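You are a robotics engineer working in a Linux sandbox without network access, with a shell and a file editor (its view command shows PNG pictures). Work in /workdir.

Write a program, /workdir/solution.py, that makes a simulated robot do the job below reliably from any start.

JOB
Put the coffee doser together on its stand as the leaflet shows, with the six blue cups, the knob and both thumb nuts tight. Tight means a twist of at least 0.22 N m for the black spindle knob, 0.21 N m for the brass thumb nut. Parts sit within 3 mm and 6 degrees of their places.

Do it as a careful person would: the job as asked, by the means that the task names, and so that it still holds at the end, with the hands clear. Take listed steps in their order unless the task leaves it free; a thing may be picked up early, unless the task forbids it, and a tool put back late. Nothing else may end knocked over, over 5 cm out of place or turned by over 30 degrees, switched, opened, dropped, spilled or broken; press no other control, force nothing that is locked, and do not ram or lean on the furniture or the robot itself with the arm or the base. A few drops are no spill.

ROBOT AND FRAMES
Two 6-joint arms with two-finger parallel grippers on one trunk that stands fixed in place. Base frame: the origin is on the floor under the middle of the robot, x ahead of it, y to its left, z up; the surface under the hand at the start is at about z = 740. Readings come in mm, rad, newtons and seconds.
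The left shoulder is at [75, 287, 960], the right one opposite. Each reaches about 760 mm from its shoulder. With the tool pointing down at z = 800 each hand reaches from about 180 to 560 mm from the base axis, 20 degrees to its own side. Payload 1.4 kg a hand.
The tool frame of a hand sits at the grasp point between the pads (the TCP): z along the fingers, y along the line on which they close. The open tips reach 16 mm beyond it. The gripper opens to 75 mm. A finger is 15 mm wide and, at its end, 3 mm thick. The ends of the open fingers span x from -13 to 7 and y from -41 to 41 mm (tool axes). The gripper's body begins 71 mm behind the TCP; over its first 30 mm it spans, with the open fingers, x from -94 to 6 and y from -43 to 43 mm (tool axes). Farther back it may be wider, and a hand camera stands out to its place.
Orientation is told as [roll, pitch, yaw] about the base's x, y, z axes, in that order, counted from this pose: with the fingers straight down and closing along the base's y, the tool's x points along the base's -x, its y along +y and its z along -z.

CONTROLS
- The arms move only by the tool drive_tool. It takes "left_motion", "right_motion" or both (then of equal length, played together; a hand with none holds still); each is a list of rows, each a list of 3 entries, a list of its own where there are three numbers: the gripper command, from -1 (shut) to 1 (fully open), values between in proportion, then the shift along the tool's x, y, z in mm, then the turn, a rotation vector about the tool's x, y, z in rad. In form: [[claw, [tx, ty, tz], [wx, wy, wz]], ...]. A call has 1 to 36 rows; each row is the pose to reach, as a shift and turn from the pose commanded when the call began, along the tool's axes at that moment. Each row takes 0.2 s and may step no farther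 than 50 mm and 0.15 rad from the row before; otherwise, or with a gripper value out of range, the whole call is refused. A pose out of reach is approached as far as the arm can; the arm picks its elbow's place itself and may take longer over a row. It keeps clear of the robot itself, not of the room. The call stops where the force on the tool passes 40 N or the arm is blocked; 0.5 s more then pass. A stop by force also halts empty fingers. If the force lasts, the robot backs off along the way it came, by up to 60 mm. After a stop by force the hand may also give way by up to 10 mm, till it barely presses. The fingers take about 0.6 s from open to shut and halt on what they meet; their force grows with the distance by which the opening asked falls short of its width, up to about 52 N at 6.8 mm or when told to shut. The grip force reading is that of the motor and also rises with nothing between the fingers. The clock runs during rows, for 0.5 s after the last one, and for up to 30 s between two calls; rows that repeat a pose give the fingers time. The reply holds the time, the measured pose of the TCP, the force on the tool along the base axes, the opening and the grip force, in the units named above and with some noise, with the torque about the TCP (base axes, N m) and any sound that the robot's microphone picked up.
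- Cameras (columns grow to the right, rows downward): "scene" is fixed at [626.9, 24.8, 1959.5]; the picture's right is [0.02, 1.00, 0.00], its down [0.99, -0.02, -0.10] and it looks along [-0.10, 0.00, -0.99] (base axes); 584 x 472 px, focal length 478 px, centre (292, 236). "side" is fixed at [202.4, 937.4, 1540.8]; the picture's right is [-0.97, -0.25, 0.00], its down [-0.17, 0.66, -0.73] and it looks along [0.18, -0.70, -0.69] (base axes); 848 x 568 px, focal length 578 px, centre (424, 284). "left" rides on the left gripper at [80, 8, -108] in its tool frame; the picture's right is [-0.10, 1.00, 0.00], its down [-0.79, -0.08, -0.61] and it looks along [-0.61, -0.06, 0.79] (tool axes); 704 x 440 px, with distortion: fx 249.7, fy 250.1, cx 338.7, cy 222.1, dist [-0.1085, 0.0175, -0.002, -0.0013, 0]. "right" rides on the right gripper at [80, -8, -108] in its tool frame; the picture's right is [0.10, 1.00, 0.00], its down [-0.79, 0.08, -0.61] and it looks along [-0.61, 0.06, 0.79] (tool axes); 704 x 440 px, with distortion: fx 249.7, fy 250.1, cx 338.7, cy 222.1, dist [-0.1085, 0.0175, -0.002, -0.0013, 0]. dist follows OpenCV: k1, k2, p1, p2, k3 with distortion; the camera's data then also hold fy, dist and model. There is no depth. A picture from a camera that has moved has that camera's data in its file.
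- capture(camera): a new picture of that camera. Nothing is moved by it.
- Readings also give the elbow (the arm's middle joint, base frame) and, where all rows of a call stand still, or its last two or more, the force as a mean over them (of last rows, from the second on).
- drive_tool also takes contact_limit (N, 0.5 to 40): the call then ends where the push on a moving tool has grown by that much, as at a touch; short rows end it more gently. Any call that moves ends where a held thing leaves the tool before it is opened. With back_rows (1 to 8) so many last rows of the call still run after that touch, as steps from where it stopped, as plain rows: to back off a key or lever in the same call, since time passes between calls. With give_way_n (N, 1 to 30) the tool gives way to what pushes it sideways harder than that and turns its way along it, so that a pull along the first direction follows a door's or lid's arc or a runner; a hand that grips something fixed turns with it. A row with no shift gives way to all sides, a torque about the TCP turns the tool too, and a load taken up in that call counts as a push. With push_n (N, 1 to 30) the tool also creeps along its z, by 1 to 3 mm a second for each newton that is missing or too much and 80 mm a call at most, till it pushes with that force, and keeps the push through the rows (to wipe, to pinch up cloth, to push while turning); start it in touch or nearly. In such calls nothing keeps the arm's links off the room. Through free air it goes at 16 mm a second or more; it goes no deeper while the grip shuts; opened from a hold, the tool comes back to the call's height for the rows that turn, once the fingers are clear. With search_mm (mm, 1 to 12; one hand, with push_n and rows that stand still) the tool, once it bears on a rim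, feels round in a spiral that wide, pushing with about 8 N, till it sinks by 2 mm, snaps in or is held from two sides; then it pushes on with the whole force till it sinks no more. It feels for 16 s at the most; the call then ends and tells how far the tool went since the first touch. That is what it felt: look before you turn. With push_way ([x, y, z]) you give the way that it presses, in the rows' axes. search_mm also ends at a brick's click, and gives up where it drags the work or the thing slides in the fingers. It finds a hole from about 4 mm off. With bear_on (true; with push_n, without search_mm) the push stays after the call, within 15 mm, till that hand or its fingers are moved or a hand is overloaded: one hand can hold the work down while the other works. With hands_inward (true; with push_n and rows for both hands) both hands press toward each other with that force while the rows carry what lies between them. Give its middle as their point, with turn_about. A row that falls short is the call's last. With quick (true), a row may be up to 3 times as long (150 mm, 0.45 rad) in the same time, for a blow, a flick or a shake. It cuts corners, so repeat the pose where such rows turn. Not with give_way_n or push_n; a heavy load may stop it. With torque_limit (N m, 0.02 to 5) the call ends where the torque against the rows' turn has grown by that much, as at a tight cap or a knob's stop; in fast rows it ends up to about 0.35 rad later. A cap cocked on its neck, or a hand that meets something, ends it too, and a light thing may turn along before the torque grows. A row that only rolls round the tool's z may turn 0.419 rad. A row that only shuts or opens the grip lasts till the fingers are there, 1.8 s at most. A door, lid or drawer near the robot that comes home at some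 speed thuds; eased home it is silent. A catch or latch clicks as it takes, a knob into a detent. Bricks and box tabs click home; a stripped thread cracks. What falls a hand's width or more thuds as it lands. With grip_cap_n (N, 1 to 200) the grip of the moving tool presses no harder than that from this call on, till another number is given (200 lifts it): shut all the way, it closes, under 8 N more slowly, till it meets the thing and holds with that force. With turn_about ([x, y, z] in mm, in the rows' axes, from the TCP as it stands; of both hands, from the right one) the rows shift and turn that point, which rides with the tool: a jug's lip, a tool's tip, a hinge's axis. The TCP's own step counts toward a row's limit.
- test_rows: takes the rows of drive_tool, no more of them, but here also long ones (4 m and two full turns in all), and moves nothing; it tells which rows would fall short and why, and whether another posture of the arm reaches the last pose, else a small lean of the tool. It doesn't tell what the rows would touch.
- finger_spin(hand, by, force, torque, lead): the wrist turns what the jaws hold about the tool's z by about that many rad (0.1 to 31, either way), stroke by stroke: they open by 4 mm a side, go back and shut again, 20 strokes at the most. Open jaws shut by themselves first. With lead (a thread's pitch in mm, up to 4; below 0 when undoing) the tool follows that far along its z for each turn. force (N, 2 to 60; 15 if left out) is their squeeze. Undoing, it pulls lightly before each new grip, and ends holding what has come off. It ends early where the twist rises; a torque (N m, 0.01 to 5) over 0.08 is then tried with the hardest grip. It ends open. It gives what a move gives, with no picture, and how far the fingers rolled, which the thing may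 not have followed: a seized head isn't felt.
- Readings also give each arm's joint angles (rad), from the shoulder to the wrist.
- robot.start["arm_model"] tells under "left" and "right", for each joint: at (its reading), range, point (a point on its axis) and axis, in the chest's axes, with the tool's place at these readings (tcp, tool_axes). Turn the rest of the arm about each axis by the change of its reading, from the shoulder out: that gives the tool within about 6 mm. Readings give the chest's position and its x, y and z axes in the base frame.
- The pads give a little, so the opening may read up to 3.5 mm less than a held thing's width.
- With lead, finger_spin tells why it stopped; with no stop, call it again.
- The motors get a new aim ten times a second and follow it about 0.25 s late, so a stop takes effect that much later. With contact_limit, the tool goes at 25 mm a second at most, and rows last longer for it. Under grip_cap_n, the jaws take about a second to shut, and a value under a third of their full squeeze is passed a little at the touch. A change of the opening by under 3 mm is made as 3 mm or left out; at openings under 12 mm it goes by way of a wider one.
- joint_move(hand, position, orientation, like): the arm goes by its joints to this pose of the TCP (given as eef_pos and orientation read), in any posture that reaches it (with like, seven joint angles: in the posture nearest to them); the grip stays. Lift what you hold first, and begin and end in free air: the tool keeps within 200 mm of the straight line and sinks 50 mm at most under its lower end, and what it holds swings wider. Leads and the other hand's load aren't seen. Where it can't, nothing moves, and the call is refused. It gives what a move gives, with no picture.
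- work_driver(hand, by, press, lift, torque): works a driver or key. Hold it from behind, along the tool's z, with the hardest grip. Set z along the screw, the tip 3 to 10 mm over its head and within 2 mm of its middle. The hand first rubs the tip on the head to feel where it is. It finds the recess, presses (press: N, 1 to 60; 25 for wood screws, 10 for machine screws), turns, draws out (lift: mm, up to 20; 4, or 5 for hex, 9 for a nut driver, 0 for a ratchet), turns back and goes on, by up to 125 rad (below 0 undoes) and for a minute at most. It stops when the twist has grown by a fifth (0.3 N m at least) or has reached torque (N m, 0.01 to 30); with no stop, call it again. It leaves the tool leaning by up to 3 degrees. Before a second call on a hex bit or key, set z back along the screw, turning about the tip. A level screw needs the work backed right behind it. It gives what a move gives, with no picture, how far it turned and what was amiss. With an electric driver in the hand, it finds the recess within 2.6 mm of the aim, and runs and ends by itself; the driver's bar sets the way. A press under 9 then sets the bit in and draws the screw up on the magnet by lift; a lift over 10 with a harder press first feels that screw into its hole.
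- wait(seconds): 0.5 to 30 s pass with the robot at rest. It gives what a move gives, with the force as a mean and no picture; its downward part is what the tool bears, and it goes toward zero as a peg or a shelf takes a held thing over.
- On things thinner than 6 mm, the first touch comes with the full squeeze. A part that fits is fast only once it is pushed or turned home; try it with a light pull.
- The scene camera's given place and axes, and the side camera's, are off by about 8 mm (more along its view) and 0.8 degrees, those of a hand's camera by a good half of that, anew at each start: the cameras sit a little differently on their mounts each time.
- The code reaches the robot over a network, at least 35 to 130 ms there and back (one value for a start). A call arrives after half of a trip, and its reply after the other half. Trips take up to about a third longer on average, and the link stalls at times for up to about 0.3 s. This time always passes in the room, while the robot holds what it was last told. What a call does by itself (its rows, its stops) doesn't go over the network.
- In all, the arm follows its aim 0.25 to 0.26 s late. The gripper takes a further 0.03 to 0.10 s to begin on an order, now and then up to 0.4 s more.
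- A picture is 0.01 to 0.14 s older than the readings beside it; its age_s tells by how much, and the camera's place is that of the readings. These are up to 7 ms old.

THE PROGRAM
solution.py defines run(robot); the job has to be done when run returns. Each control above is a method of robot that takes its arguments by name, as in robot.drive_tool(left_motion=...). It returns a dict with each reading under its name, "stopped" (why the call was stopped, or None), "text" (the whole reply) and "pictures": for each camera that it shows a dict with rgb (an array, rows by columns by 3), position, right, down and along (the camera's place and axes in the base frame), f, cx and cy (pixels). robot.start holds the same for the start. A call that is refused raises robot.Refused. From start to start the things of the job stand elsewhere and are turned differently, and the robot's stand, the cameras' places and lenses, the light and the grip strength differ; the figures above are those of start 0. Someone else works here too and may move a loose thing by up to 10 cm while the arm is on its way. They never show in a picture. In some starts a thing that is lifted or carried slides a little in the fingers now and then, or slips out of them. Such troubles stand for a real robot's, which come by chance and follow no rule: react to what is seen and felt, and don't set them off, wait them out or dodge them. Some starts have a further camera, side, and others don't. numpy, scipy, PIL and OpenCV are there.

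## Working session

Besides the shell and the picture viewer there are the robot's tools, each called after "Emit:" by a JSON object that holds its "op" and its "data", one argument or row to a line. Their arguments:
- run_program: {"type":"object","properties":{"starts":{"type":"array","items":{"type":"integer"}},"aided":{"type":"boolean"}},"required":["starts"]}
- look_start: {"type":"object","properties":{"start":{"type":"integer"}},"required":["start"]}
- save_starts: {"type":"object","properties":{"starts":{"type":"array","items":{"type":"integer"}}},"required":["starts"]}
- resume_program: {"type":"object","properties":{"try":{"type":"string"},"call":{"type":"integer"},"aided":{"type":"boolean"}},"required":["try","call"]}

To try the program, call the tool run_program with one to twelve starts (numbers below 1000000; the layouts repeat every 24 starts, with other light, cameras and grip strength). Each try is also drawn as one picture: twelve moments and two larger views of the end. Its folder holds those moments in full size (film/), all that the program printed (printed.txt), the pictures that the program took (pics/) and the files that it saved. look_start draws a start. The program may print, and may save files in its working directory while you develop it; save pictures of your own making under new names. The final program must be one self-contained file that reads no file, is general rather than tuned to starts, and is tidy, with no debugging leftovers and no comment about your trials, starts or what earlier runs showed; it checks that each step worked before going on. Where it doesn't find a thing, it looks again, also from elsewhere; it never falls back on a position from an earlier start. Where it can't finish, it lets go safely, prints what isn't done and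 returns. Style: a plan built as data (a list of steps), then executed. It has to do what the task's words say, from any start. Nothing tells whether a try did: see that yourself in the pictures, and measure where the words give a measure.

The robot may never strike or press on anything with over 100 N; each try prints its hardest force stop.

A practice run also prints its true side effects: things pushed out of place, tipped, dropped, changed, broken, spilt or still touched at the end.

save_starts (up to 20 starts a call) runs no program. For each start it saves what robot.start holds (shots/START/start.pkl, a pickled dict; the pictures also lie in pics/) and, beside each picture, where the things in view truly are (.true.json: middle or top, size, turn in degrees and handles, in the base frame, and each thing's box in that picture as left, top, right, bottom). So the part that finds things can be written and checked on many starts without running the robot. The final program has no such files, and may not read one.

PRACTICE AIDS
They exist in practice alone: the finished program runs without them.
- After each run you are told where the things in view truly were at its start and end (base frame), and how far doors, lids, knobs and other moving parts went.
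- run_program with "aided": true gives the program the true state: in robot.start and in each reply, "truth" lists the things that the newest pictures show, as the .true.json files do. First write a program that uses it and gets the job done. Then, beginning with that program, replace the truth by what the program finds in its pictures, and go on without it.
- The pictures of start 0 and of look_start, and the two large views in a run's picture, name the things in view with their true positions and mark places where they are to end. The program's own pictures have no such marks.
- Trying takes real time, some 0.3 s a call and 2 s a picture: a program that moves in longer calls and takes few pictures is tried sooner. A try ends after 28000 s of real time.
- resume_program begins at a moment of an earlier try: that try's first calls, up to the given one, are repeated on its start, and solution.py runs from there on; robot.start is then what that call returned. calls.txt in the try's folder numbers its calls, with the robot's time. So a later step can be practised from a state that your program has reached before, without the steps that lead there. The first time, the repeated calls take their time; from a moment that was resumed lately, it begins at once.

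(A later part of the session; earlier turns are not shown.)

```bash
cd /workdir; ls; wc -l src/*.py; cat src/a_geometry.py src/b_solids.py src/c_parts.py
```

```text
dev
pics
runs
shots
solution.py
src
start0
tmp
  157 src/a_geometry.py
  137 src/b_solids.py
  122 src/c_parts.py
  319 src/d_vision.py
  212 src/e_arm.py
  175 src/f_bench.py
  202 src/g_planner.py
   82 src/h_skills.py
  197 src/i_handling.py
  111 src/j_screwing.py
   74 src/k_plan.py
 1788 total
"""Puts the coffee doser together on its stand.

Parts are found by matching edge and colour models to the pictures.  Each arm is calibrated against the stand with
its own camera.  PLAN lists the leaflet's steps; `run` carries them out one by one and checks each of them.
Lengths are in mm and angles in rad.  A pose is a 4 x 4 matrix; a twist is a shift and a rotation vector.
"""
from collections import namedtuple
from itertools import product

import cv2
import numpy as np
from scipy.spatial import ConvexHull
from scipy.spatial.transform import Rotation

TABLE = 740.0
DEG = np.pi / 180
UP = np.array([0.0, 0.0, 1.0])


# ---------------------------------------------------------------- poses

def norm(v):
    return np.linalg.norm(v, axis=-1)


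def unit(v):
    return np.asarray(v, float) / (norm(v)[..., None] + 1e-12)


def wrap(angle, period=2 * np.pi):
    return (angle + period / 2) % period - period / 2


def shift(x=0.0, y=0.0, z=0.0):
    T = np.tile(np.eye(4), np.broadcast(x, y, z).shape + (1, 1))
    T[..., 0, 3], T[..., 1, 3], T[..., 2, 3] = x, y, z
    return T


def turn(axis, angle):
    """A turn about the x, y or z axis (0, 1 or 2)."""
    T = np.tile(np.eye(4), np.shape(angle) + (1, 1))
    i, j = (axis + 1) % 3, (axis + 2) % 3
    T[..., i, i] = T[..., j, j] = np.cos(angle)
    T[..., j, i] = np.sin(angle)
    T[..., i, j] = -np.sin(angle)
    return T


def upright(x, y, z, yaw=0.0):
    return shift(x, y, z) @ turn(2, yaw)


def frame(position, axes):
    T = shift(*position)
    T[:3, :3] = axes
    return T


def inv(T):
    return np.linalg.inv(T)


def apply(T, points):
    return np.asarray(points, float) @ np.swapaxes(T[..., :3, :3], -1, -2) + T[..., None, :3, 3]


def origin(T):
    return T[..., :3, 3]


def yaw_of(T):
    return np.arctan2(T[..., 1, 0] - T[..., 0, 1], T[..., 0, 0] + T[..., 1, 1])


def tilt_of(T):
    return np.arccos(np.clip(T[..., 2, 2], -1, 1))


def twisted(T, twist):
    """The pose shifted, and turned about its own origin, along the outer axes."""
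    twist = np.asarray(twist, float)
    R = Rotation.from_rotvec(twist[..., 3:].reshape(-1, 3)).as_matrix().reshape(twist.shape[:-1] + (3, 3))
    out = np.tile(np.eye(4), np.broadcast_shapes(T.shape[:-2], twist.shape[:-1]) + (1, 1))
    out[..., :3, :3], out[..., :3, 3] = R @ T[..., :3, :3], origin(T) + twist[..., :3]
    return out


def between(A, B):
    """The twist that takes pose A to pose B."""
    R = B[..., :3, :3] @ np.swapaxes(A[..., :3, :3], -1, -2)
    w = Rotation.from_matrix(R.reshape(-1, 3, 3)).as_rotvec().reshape(R.shape[:-2] + (3,))
    return np.concatenate([origin(B) - origin(A), w], -1)


def spread(*sigmas):
    return np.diag(np.square(np.array(sigmas, float)) + 1e-12)


# ---------------------------------------------------------------- kinematics

SIDE = {'left': 1.0, 'right': -1.0}
DOWN = np.diag([-1.0, 1.0, -1.0, 1.0])
JOINT_LOW = np.array([-2.583, -1.535, 0.30, -1.535, 0.035, -2.059])
JOINT_HIGH = np.array([3.019, 2.059, 3.054, 1.535, 3.106, 2.059])
UPPER_ARM, FOREARM, FOREARM_BEND, WRIST = 264.0, np.hypot(245, 60), np.arctan2(60, 245), 74.0
TOOL = DOWN @ shift(44, 0, 166.3)


def shoulder(side):
    return np.array([60.0, 300.0 * side, 960.0])


def chain(side, q):
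    """The tool's pose, and a point on and the direction of each joint's axis."""
    q, quarter = np.moveaxis(np.asarray(q, float), -1, 0), np.pi / 2
    T1 = shift(*shoulder(side)) @ turn(2, -side * q[0])
    T2 = T1 @ shift(x=20) @ turn(1, q[1])
    T3 = T2 @ shift(z=UPPER_ARM) @ turn(1, q[2] - quarter)
    T4 = T3 @ shift(245, 0, 60) @ turn(1, q[3] - quarter)
    T5 = T4 @ shift(z=-WRIST) @ turn(0, side * (q[4] - quarter))
    T6 = T5 @ turn(2, side * q[5])
    points = np.stack([origin(T) for T in (T1, T2, T3, T4, T5, T6)], -2)
    axes = [-side * T1[..., :3, 2], T2[..., :3, 1], T3[..., :3, 1], T4[..., :3, 1], side * T5[..., :3, 0],
            side * T6[..., :3, 2]]
    return T6 @ TOOL, points, np.stack(axes, -2)


def jacobian(side, q, point):
    _, points, axes = chain(side, q)
    return np.swapaxes(np.concatenate([np.cross(axes, point[..., None, :] - points), axes], -1), -1, -2)


def solve_joints(side, T):
    """Joint angles for a tool pose; where it is too far away, the elbow's angle comes out below its range."""
    T = T @ inv(TOOL)
    x, y, z = np.moveaxis(origin(T) - shoulder(side), -1, 0)
    azimuth = np.arctan2(y, x)
    M = turn(2, -azimuth) @ T
    pitch = np.arctan2(M[..., 0, 2], M[..., 2, 2])
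    r, z = np.hypot(x, y) - 20 + WRIST * np.sin(pitch), z + WRIST * np.cos(pitch)
    c = np.clip((r * r + z * z - UPPER_ARM ** 2 - FOREARM ** 2) / (2 * UPPER_ARM * FOREARM), -1, 1)
    q2 = np.arctan2(r, z) - np.arctan2(FOREARM * np.sqrt(1 - c * c), UPPER_ARM + FOREARM * c)
    q3 = np.arccos(c) + FOREARM_BEND
    q5 = np.pi / 2 - side * np.arcsin(np.clip(M[..., 1, 2], -1, 1))
    q6 = side * np.arctan2(M[..., 1, 0], M[..., 1, 1])
    return np.stack([-side * azimuth, q2, q3, pitch - q2 - q3 + np.pi, q5, q6], -1)


def joint_margin(q):
    """How far the joints are from their limits, and the elbow from being straight."""
    return np.minimum(np.minimum(q - JOINT_LOW, JOINT_HIGH - q).min(-1), 0.6 * (q[..., 2] - 0.42))


def pointing(yaw, lean):
    """The tool's axes when it faces along `yaw` with the fingers leaning outward from straight down."""
    return turn(2, yaw) @ turn(1, -np.asarray(lean, float)) @ DOWN


# ---------------------------------------------------------------- solids

def segment(a, b, step):
    a, b = np.asarray(a, float), np.asarray(b, float)
    n = max(2, int(norm(b - a) / step + 0.37))
    return a + (np.arange(n)[:, None] + 0.5) / n * (b - a), np.tile(unit(b - a), (n, 1))


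def ring(radius, n=6, start=0.0):
    a = start + np.arange(n) * 2 * np.pi / n
    return radius * np.c_[np.cos(a), np.sin(a)]


def box(x0, x1, y0, y1):
    return [(x0, y0), (x1, y0), (x1, y1), (x0, y1)]


def clip_rays(distance, rate, near=0.0, far=1.0):
    """The stretch of each ray that lies behind all of some planes."""
    rate = np.where(np.abs(rate) < 1e-9, 1e-9, rate)
    t = -distance / rate
    return (np.maximum(near, np.where(rate < 0, t, -np.inf).max(1)),
            np.minimum(far, np.where(rate > 0, t, np.inf).min(1)))


class Round:
    """A cylinder or cone along z with through holes.  `show` names the edges that show: bottom, top, sides."""

    def __init__(self, z0, z1, r0, r1=None, at=(0, 0), holes=(), show='bts'):
        self.z0, self.z1, self.r0, self.r1 = z0, z1, r0, r0 if r1 is None else r1
        self.at, self.holes, self.show = np.array(at, float), holes, show
        self.slope = (self.r1 - r0) / (z1 - z0)
        self.reach = norm(self.at) + max(r0, self.r1)

    def radius(self, z):
        return self.r0 + self.slope * (z - self.z0)

    def edges(self, eye, step):
        out = []
        for key, z in (('b', self.z0), ('t', self.z1)):
            if key in self.show:
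                u = ring(1, max(12, int(2 * np.pi * self.radius(z) / step + 0.37)))
                out.append((np.c_[self.at + self.radius(z) * u, np.full(len(u), z)], np.c_[-u[:, 1], u[:, 0], 0 * u[:, 0]]))
        d = eye[:2] - self.at
        k = self.radius(eye[2]) / (norm(d) + 1e-9)
        if 's' in self.show and abs(k) < 1:
            for a in np.arctan2(d[1], d[0]) + np.arccos(k) * np.array([1, -1]):
                u = np.array([np.cos(a), np.sin(a)])
                out.append(segment([*(self.at + self.r0 * u), self.z0], [*(self.at + self.r1 * u), self.z1], step))
        return out + [e for hole in self.holes for e in hole.edges(eye, step)]

    def sideways(self, P):
        return norm(P[..., :2] - self.at) - self.radius(np.clip(P[..., 2], self.z0, self.z1))

    def distance(self, P):
        side, high = self.sideways(P), np.maximum(self.z0 - P[..., 2], P[..., 2] - self.z1)
        return np.hypot(np.maximum(side, 0), np.maximum(high, 0)) + np.minimum(np.maximum(side, high), 0)

    def stretch(self, P, D, near, far, skin):
        r, dr = self.radius(P[:, 2]) - skin, self.slope * D[:, 2]
        p, d = P[:, :2] - self.at, D[:, :2]
        a = np.maximum((d * d).sum(1) - dr * dr, 1e-6)
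        b, c = (p * d).sum(1) - r * dr, (p * p).sum(1) - r * r
        root = np.sqrt(np.maximum(b * b - a * c, 0))
        return np.maximum(near, (-b - root) / a), np.minimum(far, (-b + root) / a)

    def blocks(self, P, D, skin=0.3):
        """Which of the rays from P to P + D pass through the solid."""
        near, far = clip_rays(np.c_[self.z0 - P[:, 2], P[:, 2] - self.z1] + skin, np.c_[-D[:, 2], D[:, 2]])
        near, far = self.stretch(P, D, near, far, skin)
        hit = near < far
        i = np.flatnonzero(hit)
        for hole in self.holes if len(i) else ():
            enters, leaves = (hole.sideways(P[i] + t[i, None] * D[i]) < skin for t in (near, far))
            hit[i[enters & leaves]] = False
        return hit


class Prism(Round):
    """A convex outline, counter-clockwise, raised along z."""

    def __init__(self, z0, z1, corners, holes=(), show='bts'):
        self.z0, self.z1, self.corners, self.holes, self.show = z0, z1, np.array(corners, float), holes, show
        along = unit(np.roll(self.corners, -1, 0) - self.corners)
        self.normals = np.c_[along[:, 1], -along[:, 0]]
        self.offsets = (self.normals * self.corners).sum(1)
        self.reach = norm(self.corners).max()

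    def edges(self, eye, step):
        out = []
        for a, b in zip(self.corners, np.roll(self.corners, -1, 0)):
            out += [segment([*a, z], [*b, z], step) for key, z in (('b', self.z0), ('t', self.z1)) if key in self.show]
            if 's' in self.show:
                out.append(segment([*a, self.z0], [*a, self.z1], step))
        return out + [e for hole in self.holes for e in hole.edges(eye, step)]

    def sideways(self, P):
        return (P[..., :2] @ self.normals.T - self.offsets).max(-1)

    def stretch(self, P, D, near, far, skin):
        return clip_rays(P[:, :2] @ self.normals.T - self.offsets + skin, D[:, :2] @ self.normals.T, near, far)


class Hull:
    """The convex hull of some points."""

    def __init__(self, points):
        hull = ConvexHull(np.array(points, float))
        self.planes, self.facets = hull.equations, hull.points[hull.simplices]

    def blocks(self, P, D, skin=-0.5):
        near, far = clip_rays(P @ self.planes[:, :3].T + self.planes[:, 3] + skin, D @ self.planes[:, :3].T)
        return near < far

    def surface(self, step):
        points = []
        for a, b, c in self.facets:
            n = int(max(norm(b - a), norm(c - a), norm(c - b)) / step * 1.5) + 1
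            points += [a + (i * (b - a) + j * (c - a)) / n for i in range(n + 1) for j in range(n + 1 - i)]
        points = np.vstack([self.facets.reshape(-1, 3), points])
        return points[np.unique(np.round(points / step), axis=0, return_index=True)[1]]


def hidden(solids, P, eye):
    hit = np.zeros(len(P), bool)
    for solid in solids:
        hit |= solid.blocks(P, eye - P)
    return hit


def outline(solids, eye, step):
    """Points on the edges that are seen from `eye`, and the edges' directions there."""
    P, T = (np.vstack(a) for a in zip(*[e for solid in solids for e in solid.edges(eye, step)]))
    seen = ~hidden(solids, P, eye)
    return P[seen], T[seen]


# ---------------------------------------------------------------- the things on the table

# period: the turn after which it looks the same (0 if round).  count: how many there are.
Kind = namedtuple('Kind', 'solids colour period count')
POSTS = [(52.0, 97.0), (52.0, -97.0)]
POCKETS = ring(52.0)
HEXAGON = ring(1.0, start=30 * DEG)

KINDS = {
    'stand': Kind([
        Prism(0, 11.6, box(-94.5, 94.5, -129.6, 129.6)),
        Prism(11.0, 12.0, box(-91.5, -79.5, -49.8, 49.8), show='t'),
        Round(11.6, 45.0, 75.9, holes=[Round(0, 45.0, 13.6, at=(-52.4, 0), show='t')]),
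        Round(45.0, 51.7, 3.8, at=(0, 60.0), show='ts'),
        Round(45.0, 65.3, 9.6, show='ts'),
        Prism(65.3, 111.2, 9.3 * HEXAGON, show='ts'),
        Round(111.2, 129.2, 4.8, show='ts'),
        *[Round(11.6, 57.6, 10.8, at=post) for post in POSTS],
        *[Round(57.6, 128.0, 3.9, at=post, show='ts') for post in POSTS]], 'grey', 2 * np.pi, 1),
    'platform': Kind([Prism(830.0, 895.0, box(-200.0, 162.0, -445.0, 445.0))], 'black', 2 * np.pi, 0),
    'leaflet': Kind([Prism(-210.0, 210.0, [(0, 0), (152.0, 0), (151.0, 265.0), (0, 5.0)])], 'white', 2 * np.pi, 1),
    'plate': Kind([
        Round(0, 9.8, 78.0, holes=[Round(0, 9.8, 13.6, at=(-52.4, 0), show='bt'),
                                   Round(0, 9.8, 4.1, at=(0, 60.0), show='t')]),
        Round(9.8, 22.0, 13.0, holes=[Round(0, 22.0, 9.7, show='t')])], 'white', 2 * np.pi, 1),
    'disc': Kind([
        Round(0, 6.7, 74.0, holes=[Round(0, 6.7, 15.2, at=pocket, show='bt') for pocket in POCKETS]),
        Round(6.7, 24.0, 15.7, holes=[Prism(0, 24.0, 9.7 * HEXAGON, show='t')])], 'gold', np.pi / 3, 1),
    'rotor': Kind([
        Round(0, 7.7, 74.0, holes=[Round(0, 7.7, 15.3, at=pocket, show='bt') for pocket in POCKETS]),
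        Round(7.7, 36.0, 18.9, holes=[Prism(0, 36.0, 9.7 * HEXAGON, show='t')])], 'grey', np.pi / 3, 1),
    'bridge': Kind([
        Prism(0, 12.0, [(-109.0, -23.1), (109.0, -23.1), (114.0, -18.1), (114.0, 18.1), (109.0, 23.1), (-109.0, 23.1),
                        (-114.0, 18.1), (-114.0, -18.1)], show='bt',
              holes=[Round(0, 12.0, 14.9, show='bt'), Round(0, 12.0, 4.4, at=(97.0, 0), show='t'),
                     Round(0, 12.0, 4.4, at=(-97.0, 0), show='t')])], 'grey', np.pi, 1),
    'lid': Kind([
        Round(0, 7.0, 35.0, show='bs'),
        Round(7.0, 10.0, 41.5),
        Round(10.0, 18.3, 6.0, show=''),
        Round(18.3, 31.0, 11.2)], 'black', 0, 1),
    'holder': Kind([
        Prism(0, 3.0, box(-24.0, 24.0, -46.0, 46.0), show='t'),
        Prism(3.0, 19.0, box(-24.5, 24.5, -24.5, 24.5), holes=[Round(0, 19.0, 15.0, show='t')], show='bt')],
        'grey', np.pi, 1),
    'cup': Kind([
        Round(0, 8.0, 14.3, show='bs'),
        Round(8.0, 36.0, 16.4),
        Round(36.0, 44.0, 14.3, holes=[Round(0, 44.0, 11.8, show='t')], show='ts')], 'blue', 0, 6),
    'red cup': Kind([
        Round(0, 8.0, 14.3, show='bs'),
        Round(8.0, 24.0, 16.4),
        Round(24.0, 32.0, 14.3, holes=[Round(0, 32.0, 11.8, show='t')], show='ts')], 'red', 0, 2),
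    'knob': Kind([
        Round(0, 7.7, 11.4, show='bs'),
        Round(7.7, 9.5, 18.7, 20.3, show='b'),
        Round(9.5, 20.0, 20.3, show='s'),
        Round(20.0, 21.9, 20.3, 18.7, show='t')], 'black', 0, 1),
    'nut': Kind([
        Round(0, 5.6, 9.0, show='bs'),
        Round(5.6, 15.0, 13.8, holes=[Round(0, 15.0, 4.1, show='t')])], 'gold', 0, 2),
    'spacer': Kind([Round(0, 45.0, 10.6, holes=[Round(0, 45.0, 4.2, show='t')])], 'black', 0, 2),
    'hopper': Kind([
        Round(0, 13.0, 13.5, show='bs'),
        Round(13.0, 31.0, 18.6, show='bs'),
        Round(31.0, 63.4, 18.6, 40.2, show='s'),
        Round(63.4, 84.0, 40.2)], 'clear', 0, 1),
}


class Thing:
    """Something on the table.  Its state is fixed, loose, held or placed."""

    def __init__(self, name, pose):
        self.name, self.kind, self.pose = name, KINDS[name], pose
        self.state = 'fixed' if name in ('stand', 'platform', 'leaflet', 'holder') else 'loose'
        self.solids = self.kind.solids
        self.low, self.high = min(s.z0 for s in self.solids), max(s.z1 for s in self.solids)
        self.reach, self.waist = max((s.reach, s.z0) for s in self.solids)
        self.size = np.hypot(self.reach, (self.high - self.low) / 2)

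    def middle(self):
        return apply(self.pose, [[0, 0, (self.low + self.high) / 2]])[0]

    def local(self, points):
        return apply(inv(self.pose), points)

    def distance(self, points):
        P = self.local(points)
        return np.min([solid.distance(P) for solid in self.solids], 0)

    def hides(self, points, eye):
        to_middle = self.middle() - eye
        near = norm(np.cross(unit(points - eye), to_middle)) < self.size
        hit = np.zeros(len(points), bool)
        if near.any() and self.kind.colour != 'clear':
            hit[near] = hidden(self.solids, self.local(points[near]), self.local([eye])[0])
        return hit


# ---------------------------------------------------------------- the gripper, in its tool frame

# A finger's corners as x, distance from its inner face, and z.
TIP, KNEE, HEEL = (6.37, 1.91, 13.02), (7.23, 6.25, -14.65), (7.88, 20.58, -50.61)
PAD_BACK, PAD_FRONT, BLADE = (4.71, 0, 14.89), (-7.86, 0, 14.4), (-44.28, 0, -39.81)
FINGER = [Hull([TIP, KNEE, PAD_BACK, PAD_FRONT, (-7.9, 2, 13), (7.2, 0, -14.65), (-27.4, 0, -14.65), (-27.4, 5, -14.65)]),
          Hull([KNEE, HEEL, BLADE, (7.2, 0, -14.65), (-27.4, 0, -14.65), (-27.4, 5, -14.65), (-44.3, 10, -39.8)]
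               + [(x, y, -71) for x in (7.9, -60) for y in (0, 20.6)])]
BODY = [Hull(list(product((-94, 8), (-45, 45), (-101, -66)))), Hull(list(product((-80, -8), (-36, 36), (-175, -101))))]
CAMERA = np.array([[-0.0972, -0.7869, -0.6094, 80], [0.9953, -0.0771, -0.0592, 8], [-0.0004, -0.6123, 0.7906, -108],
                   [0, 0, 0, 1]])


def finger_frames(gap):
    return [shift(y=side * gap / 2) @ np.diag([1, side, 1, 1]) for side in (1.0, -1.0)]


def nominal_mount(side):
    T = np.diag([1, side, 1, 1]) @ CAMERA @ np.diag([side, 1, 1, 1])
    return frame(origin(T), Rotation.from_matrix(T[:3, :3]).as_matrix())
```

```bash
cd /workdir; cat src/d_vision.py src/e_arm.py
```

```text
# ---------------------------------------------------------------- pictures

def ramp(value, start, end):
    return np.clip((value - start) / (end - start), 0, 1)


class View:
    """A picture with its lens, its pose and whatever of the robot's hand stands in its way."""

    def __init__(self, picture):
        self.rgb = np.asarray(picture['rgb'], np.float32)
        self.height, self.width = self.rgb.shape[:2]
        self.focus = np.array([picture['f'], picture.get('fy', picture['f'])], float)
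        self.centre = np.array([picture['cx'], picture['cy']], float)
        self.lens = np.array(picture.get('dist', np.zeros(5)), float)
        axes = np.array([picture['right'], picture['down'], picture['along']], float).T
        self.pose = frame(picture['position'], Rotation.from_matrix(axes).as_matrix())
        self.smooth = cv2.GaussianBlur(self.rgb, (0, 0), 0.7)
        self.gx = cv2.Sobel(self.smooth, cv2.CV_32F, 1, 0, scale=1 / 8)
        self.gy = cv2.Sobel(self.smooth, cv2.CV_32F, 0, 1, scale=1 / 8)
        self.noise = max(float(np.median(np.sqrt((self.gx[::3, ::3] ** 2).mean(2)))), 0.25)
        self.mount = self.gap = self.table_colour = self.edge_maps = self.colour_maps = None

    def project(self, P):
        """Pixels of points in the camera's frame."""
        z = np.maximum(P[..., 2], 1e-3)
        x, y = np.clip(P[..., 0] / z, -2.6, 2.6), np.clip(P[..., 1] / z, -2.6, 2.6)
        k1, k2, p1, p2, k3 = self.lens
        r2 = x * x + y * y
        k = 1 + r2 * (k1 + r2 * (k2 + r2 * k3))
        u, v = x * k + 2 * p1 * x * y + p2 * (r2 + 2 * x * x), y * k + p1 * (r2 + 2 * y * y) + 2 * p2 * x * y
        return np.stack([u, v], -1) * self.focus + self.centre

    def pixels(self, points):
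        return self.project(apply(inv(self.pose), points))

    def inside(self, uv, border=4):
        return ((uv > border) & (uv < np.array([self.width, self.height]) - border)).all(-1)

    def normals(self, points, directions):
        t = unit(self.pixels(points + 0.05 * directions) - self.pixels(points))
        return np.stack([-t[..., 1], t[..., 0]], -1)

    def sees(self, points, things=()):
        """Which points lie in the picture and behind neither the hand nor one of the things."""
        seen, eye = self.inside(self.pixels(points)), origin(self.pose)
        if self.mount is not None:
            P, lens = apply(self.mount @ inv(self.pose), points), origin(self.mount)
            seen &= (P[:, 2] - lens[2]) > 0.62 * (lens[0] - P[:, 0])
            for finger in finger_frames(self.gap):
                seen[seen] = ~hidden(FINGER, apply(inv(finger), P[seen]), apply(inv(finger), [lens])[0])
        for thing in things:
            seen[seen] = ~thing.hides(points[seen], eye)
        return seen

    def sight(self, points, things):
        """The pixels of a block of points, and which of them are seen; with `things` None, nothing hides them."""
        uv = self.pixels(points)
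        return uv, self.inside(uv) if things is None else self.sees(points.reshape(-1, 3), things).reshape(uv.shape[:-1])

    def sample(self, image, uv):
        uv = np.atleast_3d(uv).astype(np.float32)
        return cv2.remap(image, uv[..., 0], uv[..., 1], cv2.INTER_LINEAR, borderMode=cv2.BORDER_REPLICATE)

    def match(self, uv, normals, blur):
        """How far along its normal each point lies from the nearest clear edge, and how sure that is."""
        offsets = np.arange(-np.ceil(2.5 * blur), np.ceil(2.5 * blur) + 0.1, 0.5)
        nx, ny = normals[:, None, :1], normals[:, None, 1:]
        at, tangent = uv[:, None] + offsets[:, None] * normals[:, None], np.concatenate([-ny, nx], -1)
        gx, gy = (np.mean([self.sample(g, at + s * tangent) for s in (-1.3, 0, 1.3)], 0) for g in (self.gx, self.gy))
        across, along = (np.sqrt((g ** 2).mean(2)) for g in (gx * nx + gy * ny, gy * nx - gx * ny))
        before, here, after = across[:, :-2], across[:, 1:-1], across[:, 2:]
        where = offsets[1:-1] + np.clip((before - after) / np.minimum(4 * (before - 2 * here + after), -1e-9), -0.25, 0.25)
        strength = np.maximum(across - along, 0)[:, 1:-1]
        weight = (here >= before) * (here > after) * (strength / (strength + 6 * self.noise)) ** 2
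        weight = weight * np.exp(-0.5 * (where / blur) ** 2)
        total = weight.sum(1)
        return (weight * where).sum(1) / (total + 1e-9), total / (total + 0.12)

    def edge_score(self, uv, normals):
        """How much more edge than usual runs across each normal."""
        if self.edge_maps is None:
            maps = []
            for c, s in ring(1, 16)[:8].tolist():
                across, along = (np.sqrt((g ** 2).mean(2)) for g in (self.gx * c + self.gy * s, self.gy * c - self.gx * s))
                strength = np.maximum(across - along, 0)
                strength = cv2.GaussianBlur(strength / (strength + 5 * self.noise), (0, 0), 1.0)
                maps.append(strength - cv2.blur(strength, (15, 15)))
            self.edge_maps = np.array(maps) * 4
        way = np.round(np.arctan2(normals[..., 1], normals[..., 0]) * 8 / np.pi).astype(int) % 8
        return self.edge_maps[(way, *self.index(uv))]

    def index(self, uv):
        uv = (uv + 0.5).astype(int)
        return np.clip(uv[..., 1], 0, self.height - 1), np.clip(uv[..., 0], 0, self.width - 1)

    def measure_table(self, things=()):
        points = np.array(list(product(range(280, 700, 12), range(-560, 560, 12), [TABLE])))
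        return np.median(self.smooth[self.index(self.pixels(points[self.sees(points, things)]))], 0)

    def colour_score(self, colour, uv):
        """How much each pixel looks like that colour; all are told by their difference from the table's."""
        if self.colour_maps is None:
            r, g, b = np.moveaxis(np.log((self.smooth + 6) / (self.table_colour + 6)), 2, 0)
            light, blue, green = (r + g + b) / 3, b - r, g - (r + b) / 2
            plain = ramp(blue, -0.55, -0.4) * ramp(blue, 0.25, 0.1)
            glare = ramp(self.smooth.min(2), 205, 235) * ramp(light, 0.08, 0.16)
            grey = np.maximum(plain * ramp(blue, -0.05, -0.12), glare)
            table = ramp(blue, -0.16, -0.08) * ramp(blue, 0.25, 0.12) * ramp(light, -0.9, -0.6) * (1 - glare)
            self.colour_maps = dict(
                blue=ramp(blue, 0.1, 0.3), gold=ramp(blue, -0.3, -0.55) * ramp(green, -0.08, 0.02),
                red=ramp(blue, -0.25, -0.5) * ramp(green, -0.08, -0.2), black=plain * ramp(light, -0.25, -0.55),
                white=grey * ramp(light, -0.15, 0.15), grey=grey * ramp(light, -1.0, -0.6), table=table,
                clear=table, light=light)
        return self.colour_maps[colour][self.index(uv)]


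# ---------------------------------------------------------------- fitting models to a picture

def visible_edges(view, thing, things):
    """Points and directions, in the thing's own frame, of those of its edges that the picture should show.

    With `things` None, nothing hides them."""
    eye = origin(view.pose)
    step = max(1.2, 3 * norm(thing.middle() - eye) / view.focus[0])
    P, T = outline(thing.solids, thing.local([eye])[0], step)
    if things is None:
        return P, T
    seen = view.sees(apply(thing.pose, P), [other for other in things if other is not thing])
    return P[seen], T[seen]


def adjust(view, things, doubts, camera_doubt, blurs=(3, 2, 1.5, 1, 1), others=()):
    """Moves the camera and the things, each as far as its covariance allows, so that their edges meet the picture's.

    Things with no covariance in `doubts` stay, a held thing goes with the camera, and `others` only hide things.
    Returns how surely each point on each thing's edges was found, and what the picture tells of the camera's pose.
    """
    free = [thing for thing in things if thing in doubts]
    prior = [np.linalg.inv(c) for c in [camera_doubt] + [doubts[thing] for thing in free]]
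    moved, support = np.zeros(6 * len(prior)), {}
    H = np.zeros((len(moved), len(moved)))
    for i, blur in enumerate(blurs):
        if i in (0, len(blurs) - 2):
            edges = {thing: visible_edges(view, thing, [*things, *others]) for thing in things}
        H, b = np.zeros_like(H), np.zeros_like(moved)
        for k, weight in enumerate(prior):
            H[6 * k:6 * k + 6, 6 * k:6 * k + 6], b[6 * k:6 * k + 6] = weight, -weight @ moved[6 * k:6 * k + 6]
        for thing, (P, T) in edges.items():
            if len(P) < 8:
                continue
            W = apply(thing.pose, P)
            uv, normals = view.pixels(W), view.normals(W, T @ thing.pose[:3, :3].T)
            offset, sure = view.match(uv, normals, blur)
            support[thing] = sure
            g = np.stack([((view.pixels(W + step) - uv) * normals).sum(1) / 0.01 for step in 0.01 * np.eye(3)], 1)
            J = np.zeros((len(P), len(moved)))
            if thing.state != 'held':
                J[:, :6] = -np.c_[g, np.cross(W - origin(view.pose), g)]
            if thing in doubts:
                k = 6 + 6 * free.index(thing)
                J[:, k:k + 6] = np.c_[g, np.cross(W - origin(thing.pose), g)]
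            H += 0.4 * (J.T * sure) @ J
            b += 0.4 * (J.T * sure) @ offset
        step = np.linalg.solve(H, b) * (1.4 if blur > 1.5 else 1.0)
        moved += step
        for k, thing in enumerate(free):
            thing.pose = twisted(thing.pose, step[6 + 6 * k:12 + 6 * k])
        before, view.pose = view.pose, twisted(view.pose, step[:6])
        for thing in things:
            if thing.state == 'held':
                thing.pose = view.pose @ inv(before) @ thing.pose
    return support, np.linalg.inv(np.linalg.inv(H)[:6, :6]) - prior[0]


def share(support, things):
    """The share of these things' edges that was found."""
    sure = np.concatenate([support.get(thing, []) for thing in things])
    return sure.mean() if len(sure) else 0.0


def lock_on(view, things, pivot, doubt, others=()):
    """Searches the twists about the pivot, within a wide covariance, for the move that brings the things' edges
    onto the picture's."""
    edges = [(thing, *visible_edges(view, thing, [*things, *others])) for thing in things]
    W = np.vstack([apply(thing.pose, P) for thing, P, _ in edges])
    T = np.vstack([T @ thing.pose[:3, :3].T for thing, _, T in edges])
    if len(W) < 8:
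        return np.eye(4)
    W, T = W[::len(W) // 300 + 1], T[::len(W) // 300 + 1]
    normals, random = view.normals(W, T), np.random.default_rng(0)
    scatter, best = np.linalg.cholesky(doubt), np.zeros((1, 6))
    for count, scale in ((5000, 1.1), (60, 0.35), (60, 0.2), (40, 0.1), (40, 0.05)):
        tries = np.vstack([best, (best[:, None] + scale * random.normal(size=(len(best), count, 6)) @ scatter.T).reshape(-1, 6)])
        uv = view.pixels(apply(twisted(pivot, tries) @ inv(pivot), W))
        best = tries[np.argsort(-(view.edge_score(uv, normals) * view.inside(uv)).sum(1))[:25]]
    return twisted(pivot, best[0]) @ inv(pivot)


def find_mount(view, mount):
    """Where the hand's camera sits, from the outline of the open fingers in its picture."""
    lines = [segment(a, b, 1.8) for a, b in ((TIP, KNEE), (KNEE, HEEL), (PAD_FRONT, PAD_BACK), (BLADE, PAD_FRONT))]
    P, T = (np.vstack(a) for a in zip(*lines))
    fingers = finger_frames(view.gap)
    W, T = np.vstack([apply(f, P) for f in fingers]), np.vstack([T @ f[:3, :3].T for f in fingers])
    view.pose = mount
    normals = view.normals(W, T)
    inward = np.repeat([view.pixels(apply(f, [(-5, 7, -30)]))[0] for f in fingers], len(P), 0) - view.pixels(W)
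    inward = normals * np.sign((inward * normals).sum(1, keepdims=True))
    shifts = np.array(list(product(np.arange(-12, 12.1, 1.5), repeat=3)))
    uv, light = view.pixels(W - shifts[:, None]), np.log(view.smooth.mean(2) + 14)
    contrast = np.clip(view.sample(light, uv - 2 * inward) - view.sample(light, uv + 2 * inward), -0.3, 0.5).mean(1)
    view.pose = shift(*shifts[contrast.argmax()]) @ mount
    prior = np.linalg.inv(spread(4, 4, 4, 0.007, 0.007, 0.007))
    for blur in (3, 2, 2, 1.5, 1, 1, 1):
        uv = view.pixels(W)
        offset, sure = view.match(uv, normals, blur)
        moved = view.project(apply(inv(twisted(view.pose, 1e-4 * np.eye(6))), W))
        J = ((moved - uv) * normals).sum(2) / 1e-4
        step = np.linalg.solve((J * sure) @ J.T + prior, (J * sure) @ offset + prior @ between(view.pose, mount))
        view.pose = twisted(view.pose, step)
    return view.pose


# ---------------------------------------------------------------- searching for things

def template(view, thing):
    """The thing's edges, and points inside and just outside its silhouette, along the outer axes."""
    eye, middle = origin(view.pose), thing.middle()
    pixel = norm(middle - eye) / view.focus[0]
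    P, T = outline(thing.solids, thing.local([eye])[0], max(2.5 * pixel, thing.size / 7))
    u = unit(np.cross(middle - eye, [0.6, 0.8, 0.01]))
    v = unit(np.cross(middle - eye, u))
    grid = np.linspace(-1, 1, 21) * (1.15 * thing.size + 4 * pixel)
    plane = (middle + grid[:, None, None] * u + grid[:, None] * v).reshape(-1, 3)
    covered = hidden(thing.solids, thing.local(2 * plane - eye), thing.local([eye])[0]).reshape(21, 21).astype(np.uint8)
    grown = [cv2.dilate(covered, np.ones((n, n), np.uint8)).ravel() > 0 for n in (3, 5)]
    inner, outer = plane[covered.ravel() > 0], plane[grown[1] & ~grown[0]]
    return apply(thing.pose, P), T @ thing.pose[:3, :3].T, inner[::len(inner) // 50 + 1], outer[::len(outer) // 40 + 1]


def seen_mean(values, seen):
    return (values * seen).sum(1) / np.maximum(seen.sum(1), 0.4 * seen.shape[1] + 1)


def likeness(view, thing, shifts, things=None):
    """How well the picture shows the thing at each of these shifts from its pose; hidden points don't count."""
    edges, directions, inner, outer = template(view, thing)
    (edges_at, edges_seen), (inner_at, inner_seen), (outer_at, outer_seen) = (
        view.sight(points + shifts[:, None], things) for points in (edges, inner, outer))
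    colour, table = view.colour_score(thing.kind.colour, inner_at), view.colour_score('table', outer_at)
    if thing.kind.colour == 'clear':
        around = (view.colour_score('light', outer_at) * table).sum(1) / (table.sum(1) + 1e-6)
        colour = 1.6 * colour * ramp(around[:, None] - view.colour_score('light', inner_at), 0.03, 0.12)
    edge = view.edge_score(edges_at, view.normals(edges, directions))
    return seen_mean(edge, edges_seen) + seen_mean(colour, inner_seen) * (0.6 + 0.4 * seen_mean(table, outer_seen))


def collides(thing, things):
    points = apply(thing.pose, outline(thing.solids, UP * 1e4, 8.0)[0])
    return any(norm(other.middle() - thing.middle()) < other.size + thing.size and other.distance(points).min() < -5
               for other in things) or any(other.name == thing.name and norm(other.middle() - thing.middle()) < 15
                                           for other in things)


def search(view, name, rest, spots, yaws, things, count=1):
    """The best places for such a thing among the spots on the table, as (score, thing), best first.

    `rest` is its pose at the table's origin, and `things` are those that are known to be there."""
    probe, found = Thing(name, rest), []
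    spots = np.c_[spots, np.zeros(len(spots))]
    spots = spots[view.inside(view.pixels(spots + probe.middle()), -20)]
    if len(spots) == 0:
        return []
    hints = spots[:, None] + apply(rest, outline(probe.solids, UP * 1e4, probe.size / 2)[0][::4] * [0.7, 0.7, 1])
    spots = spots[view.colour_score(probe.kind.colour, view.pixels(hints)).mean(1) > 0.3]
    cell = norm(spots.mean(0) + probe.middle() - origin(view.pose)) / 6 if len(spots) else 1
    cells = np.unique(np.round(spots / cell), axis=0, return_inverse=True)[1].ravel()
    for k, yaw in product(np.unique(cells), yaws):
        group = spots[cells == k]
        probe.pose = upright(*group.mean(0), yaw) @ rest
        scores = likeness(view, probe, group - group.mean(0))
        found += [(scores[i], group[i], yaw) for i in np.argsort(-scores)[:40]]
    tried, results = [], []
    for _, spot, yaw in sorted(found, key=lambda f: -f[0]):
        if len(tried) == 2 * count + 5:
            break
        probe = Thing(name, upright(*spot, yaw) @ rest)
        if all(norm(spot - other) > 0.6 * min(probe.size, 40) for other in tried) and not collides(probe, things):
            tried.append(spot)
            results.append((polish(view, probe, things, len(yaws) == 1), probe))
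    best = []
    for score, probe in sorted(results, key=lambda r: -r[0]):
        if not collides(probe, things + [other for _, other in best]):
            best.append((score, probe))
    return best[:count]


def polish(view, thing, things, spin):
    """Fits a thing that lies on the table to the picture, after trying all of its turns if `spin`; gives its score."""
    if spin and thing.name in ('plate', 'rotor', 'disc'):
        poses, scores = thing.pose @ turn(2, np.arange(0, thing.kind.period, 5 * DEG)), []
        adjust(view, [thing], {thing: ON_TABLE}, STILL, (2, 1.5), things)
        poses[:, :3, 3] = origin(thing.pose)
        for thing.pose in poses:
            scores.append(likeness(view, thing, np.zeros((1, 3)))[0])
        thing.pose = poses[np.argmax(scores)]
    adjust(view, [thing], {thing: ON_TABLE}, STILL, (2, 1.5, 1, 1), things)
    return likeness(view, thing, np.zeros((1, 3)), things)[0]


def grid(x0, x1, y0, y1, step):
    return np.array(list(product(np.arange(x0, x1 + 0.1, step), np.arange(y0, y1 + 0.1, step))))


STILL = spread(0, 0, 0, 0, 0, 0)
ON_TABLE = spread(4, 4, 0, 0, 0, 0.08)


# ---------------------------------------------------------------- one arm

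OPEN = 75.0
FRICTION = np.array([7.4, 13.0, 8.0, 8.0, 9.2, 7.0]) * 1e-3       # how far each joint trails its command
PLAY = np.array([2.4, 0, 0, 0, 1.2, 0]) * 1e-3                    # how far its reading runs ahead of it
STIFFNESS = np.array([80.0, 80.0, 80.0, 40.0, 10.0, 10.0])        # N m / rad
MID_POSTURE = np.array([0, 0.7, 1.2, 1.0, 1.57, 0])
# What may differ between read and true pose: the joints' zeros, sag and gain, the tool's seat and the shoulder's.
FLAW_SIZES = np.r_[[0.04] * 6, [0.01] * 6, [0.01] * 6, 3, 3, 3, [0.01] * 3, 15, 15, 4, 0.008, 0.008, 0.02]


class Trouble(Exception):
    """A step went wrong in a way that a new attempt may mend."""


def gravity(side, q, load):
    """The torque that the arm's weight and its load put on each joint."""
    tool, points, axes = chain(side, q)
    centres = [(points[..., k, :] + points[..., k + 1, :]) / 2 for k in (1, 2, 3)]
    centres += [origin(tool) - 110 * tool[..., :3, 2] - 35 * tool[..., :3, 0], origin(tool)]
    torque = 0
    for centre, mass, last in zip(centres, (1.5, 1.0, 0.7, 0.9, load), (1, 2, 3, 5, 5)):
        lever = np.cross(centre[..., None, :] - points, -UP * 9.81e-3 * mass)
        torque = torque + (axes * lever).sum(-1) * (np.arange(6) <= last)
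    return torque


def flawed(side, q, load, flaws):
    """The tool's true pose at these readings."""
    zero, sag, gain, seat, base = np.moveaxis(flaws.reshape(flaws.shape[:-1] + (5, 6)), -2, 0)
    tool = chain(side, q + zero + sag * gravity(side, q, load) + gain * (q - MID_POSTURE))[0]
    mount = shift(*shoulder(side))
    return twisted(mount, base) @ inv(mount) @ tool @ twisted(np.eye(4), seat)


def eased(count):
    """Shares of a way for so many rows, with a soft start and a softer end."""
    u = np.arange(1, count + 1) / count
    return np.clip(u + (np.sin(np.pi * u) * 0.15 - np.sin(2 * np.pi * u) * 0.07), 0, 1)


class Arm:
    """Moves one arm by true poses: it learns how its readings err and makes up for the joints' friction."""

    def __init__(self, robot, hand):
        self.robot, self.hand, self.side = robot, hand, SIDE[hand]
        self.flaws, self.flaw_doubt = np.zeros(30), np.diag(FLAW_SIZES ** 2)
        self.sightings, self.latest = [], None
        self.mount = nominal_mount(self.side)
        self.opening, self.load, self.held, self.hold, self.least_gap = OPEN, 0.0, None, None, 0.0
        self.bias, self.drag = np.zeros(6), np.zeros(6)
        self.aim = self.q = np.delete(robot.start[hand + '_joint angles'], 2)
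        self.read(robot.start)

    def read(self, reply):
        q = np.delete(reply[self.hand + '_joint angles'], 2)
        position = origin(chain(self.side, q)[0])
        J = jacobian(self.side, q, position)[:3]
        q = q + np.linalg.solve(J.T @ J + 1.2e5 * np.eye(6), J.T @ (reply[self.hand + '_eef_pos'] - position))
        pulled = np.abs(self.aim - q) > 0.002
        self.q = np.where(pulled, q - PLAY * np.sign(self.aim - q), np.clip(self.q, q - PLAY, q + PLAY))
        self.gap = reply[self.hand + '_finger_gap']
        self.reply, self.reading = reply, q

    # ---- read and true poses

    def pose_at(self, q):
        T = flawed(self.side, q, self.load, self.flaws)
        if self.latest is None:
            return T
        seen_at, rest = self.latest
        return twisted(T, rest * np.exp(-(norm(q - seen_at)[..., None] / 0.8) ** 2))

    def pose(self):
        return self.pose_at(self.q)

    def joints_for(self, T):
        read = T
        for _ in range(4):
            q = solve_joints(self.side, read)
            read = chain(self.side, q)[0] @ inv(self.pose_at(q)) @ T
        return solve_joints(self.side, read)

    def true_joints(self, q):
        T = self.pose_at(q)
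        T[..., :3, 3] = origin(chain(self.side, q)[0])
        return solve_joints(self.side, T)

    def margin(self, q):
        return np.minimum(joint_margin(q), joint_margin(self.true_joints(q)))

    def camera_model(self, q, load):
        """The camera's pose at these readings, and how it changes with each flaw."""
        T = flawed(self.side, q, load, self.flaws) @ self.mount
        nudged = flawed(self.side, q, load, self.flaws + np.diag(FLAW_SIZES * 1e-3)) @ self.mount
        return T, between(T, nudged).T / (FLAW_SIZES * 1e-3)

    def camera_doubt(self):
        J = self.camera_model(self.q, self.load)[1]
        return J @ self.flaw_doubt @ J.T + spread(0.8, 0.8, 0.8, 0.004, 0.004, 0.004)

    def learn(self, camera, information):
        """Fits the arm's flaws anew, with one more picture that tells where its camera truly is."""
        scatter = spread(0.5, 0.5, 0.5, 0.002, 0.002, 0.002)
        self.sightings.append((self.q, self.load, camera, information @ np.linalg.inv(np.eye(6) + scatter @ information)))
        for _ in range(3 if len(self.sightings) < 8 else 1):
            H, b = np.diag(FLAW_SIZES ** -2.0), -self.flaws / FLAW_SIZES ** 2
            for q, load, seen, weight in self.sightings:
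                T, J = self.camera_model(q, load)
                miss = between(T, seen)
                if len(self.sightings) > 7:
                    weight = weight / max(1.0, miss @ weight @ miss / 20)
                H, b = H + J.T @ weight @ J, b + J.T @ weight @ miss
            self.flaw_doubt = np.linalg.inv(H)
            self.flaws = self.flaws + self.flaw_doubt @ b
        self.latest = self.q, between(flawed(self.side, self.q, self.load, self.flaws), camera @ inv(self.mount))

    # ---- moving

    def send(self, aims, openings, **options):
        """Commands the joints through these angles, a row each."""
        for i in range(0, len(aims), 36):
            rows = inv(chain(self.side, self.aim)[0]) @ chain(self.side, np.array(aims[i:i + 36]))[0]
            motion = [[float(np.clip(2 * opening / OPEN - 1, -1, 1)), twist[:3].tolist(), twist[3:].tolist()]
                      for opening, twist in zip(openings[i:], between(np.eye(4), rows))]
            try:
                reply = self.robot.drive_tool(**{self.hand + '_motion': motion}, **options)
            except self.robot.Refused as refusal:
                raise Trouble(f'a move of the {self.hand} arm was refused: {refusal}')
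            self.aim, self.opening = np.array(aims[i:i + 36][-1]), openings[i:i + 36][-1]
            self.read(reply)
            if self.reply['stopped']:
                self.aim = self.reading
                raise Trouble(f'the {self.hand} arm was stopped: {self.reply["stopped"]}')
            if self.held and not self.grips():
                raise Trouble(f'the {self.held.name} has slipped out')

    def grips(self):
        return self.gap > self.least_gap

    def set_fingers(self, opening):
        self.send([self.aim] * 3, [opening] * 3)

    def rest(self, seconds):
        self.read(self.robot.wait(seconds=seconds))

    def anchor(self):
        """Commands the present pose outright, so that the command is known again.  Only for free air."""
        self.aim, T = self.q.copy(), chain(self.side, self.q)[0]
        angles = Rotation.from_matrix((T @ DOWN)[:3, :3]).as_euler('xyz')
        self.read(self.robot.joint_move(hand=self.hand, position=origin(T).tolist(), orientation=angles.tolist()))

    def give(self, q, wrench):
        """How far beyond these angles the joints must be commanded to bear the load and exert the wrench."""
        J = jacobian(self.side, q, origin(chain(self.side, q)[0]))
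        wrench = (np.asarray(wrench, float) + np.r_[UP * 9.81 * self.load, 0, 0, 0]) * [1e-3, 1e-3, 1e-3, 1, 1, 1]
        return self.bias + (wrench[..., None, :] @ J)[..., 0, :] / STIFFNESS

    def drive(self, path, opening=None, wrench=None, rest=2, **options):
        """Sets the fingers, then takes the joints along the path of readings, commanding each ahead by its friction.

        `wrench` is what the tool is to exert; without one it is taken to move through free air.  Where the elbow's
        true angle parts from its reading, as near full stretch, the arm goes slowly so that the hand keeps its way."""
        path, start = np.array(path), self.q
        opening = self.opening if opening is None else opening
        aims, before, last = [self.aim] * (opening != self.opening), self.q, self.aim
        stops = np.vstack([start, path])
        drifts = np.abs(np.diff((self.true_joints(stops) - stops)[:, 2]))
        for q, give, drift in zip(path, self.give(path, np.zeros(6) if wrench is None else wrench), drifts):
            self.drag = np.clip(self.drag + (q - before) / 0.002, -1, 1)
            aim = np.clip(q + give + FRICTION * self.drag, JOINT_LOW, JOINT_HIGH)
            step = between(chain(self.side, last)[0], chain(self.side, aim)[0])
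            count = int(max(norm(step[:3]) / 45, norm(step[3:]) / 0.14, drift / 0.01)) + 1
            aims += [last + (aim - last) * (k + 1) / count for k in range(count)]
            before, last = q, aim
        self.send(aims + [last] * rest, [opening] * (len(aims) + rest), **options)
        DEBUG.drive(self, start, path, wrench)  #dbg
        if wrench is None:
            self.bias = self.bias + 0.3 * np.clip(path[-1] - self.q, -0.02, 0.02) * (np.abs(self.q - start) > 0.01)

    def line(self, goal, speed=20.0, start=None):
        """The path of readings along a straight line, at about `speed` mm a row."""
        start = self.pose() if start is None else start
        way = between(start, goal)
        count = int(max(norm(way[:3]), 300 * norm(way[3:])) / speed) + 2
        return self.joints_for(twisted(start, eased(count)[:, None] * way))

    def settle(self, goal, point, within=0.5, tries=8):
        """Nudges the joints, the wrist's most of all, till a point of the tool is where `goal` has it."""
        target = apply(goal, [point])[0]
        weights = np.array([1, 1, 0.3, 40, 40, 40]) ** 2
        for i in range(tries + 1):
            pose = self.pose()
            at = apply(pose, [point])[0]
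            miss = np.r_[target - at, between(pose, goal)[3:]]
            if i == tries or (norm(miss[:2]) < within and abs(miss[2]) < 3 * within and norm(miss[3:]) < 0.015):
                return norm(miss[:2])
            J = jacobian(self.side, self.q, at)
            best = None
            for moving in ([3], [4], [3, 4], [3, 4, 5], [0, 3, 4, 5], [2, 3, 4, 5], [1, 2, 3, 4, 5], [0, 1, 2, 3, 4, 5]):
                step = np.zeros(6)
                step[moving] = np.linalg.solve((J[:, moving].T * weights) @ J[:, moving], (J[:, moving].T * weights) @ miss)
                cost = weights @ (J @ step - miss) ** 2 + (weights @ (0.002 * J[:, moving]) ** 2).sum()
                if best is None or cost < best[0]:
                    best = cost, step
            step, lag = best[1], self.aim - self.q - self.give(self.q, np.zeros(6))
            way = np.sign(step) * (np.abs(step) > 0.0008)
            aim = np.where(way == 0, self.aim, self.aim + step + way * np.maximum(0.75 * FRICTION - way * lag, 0))
            self.drag = np.where(way == 0, self.drag, way)
            self.send([aim] * 2, [self.opening] * 2)
```

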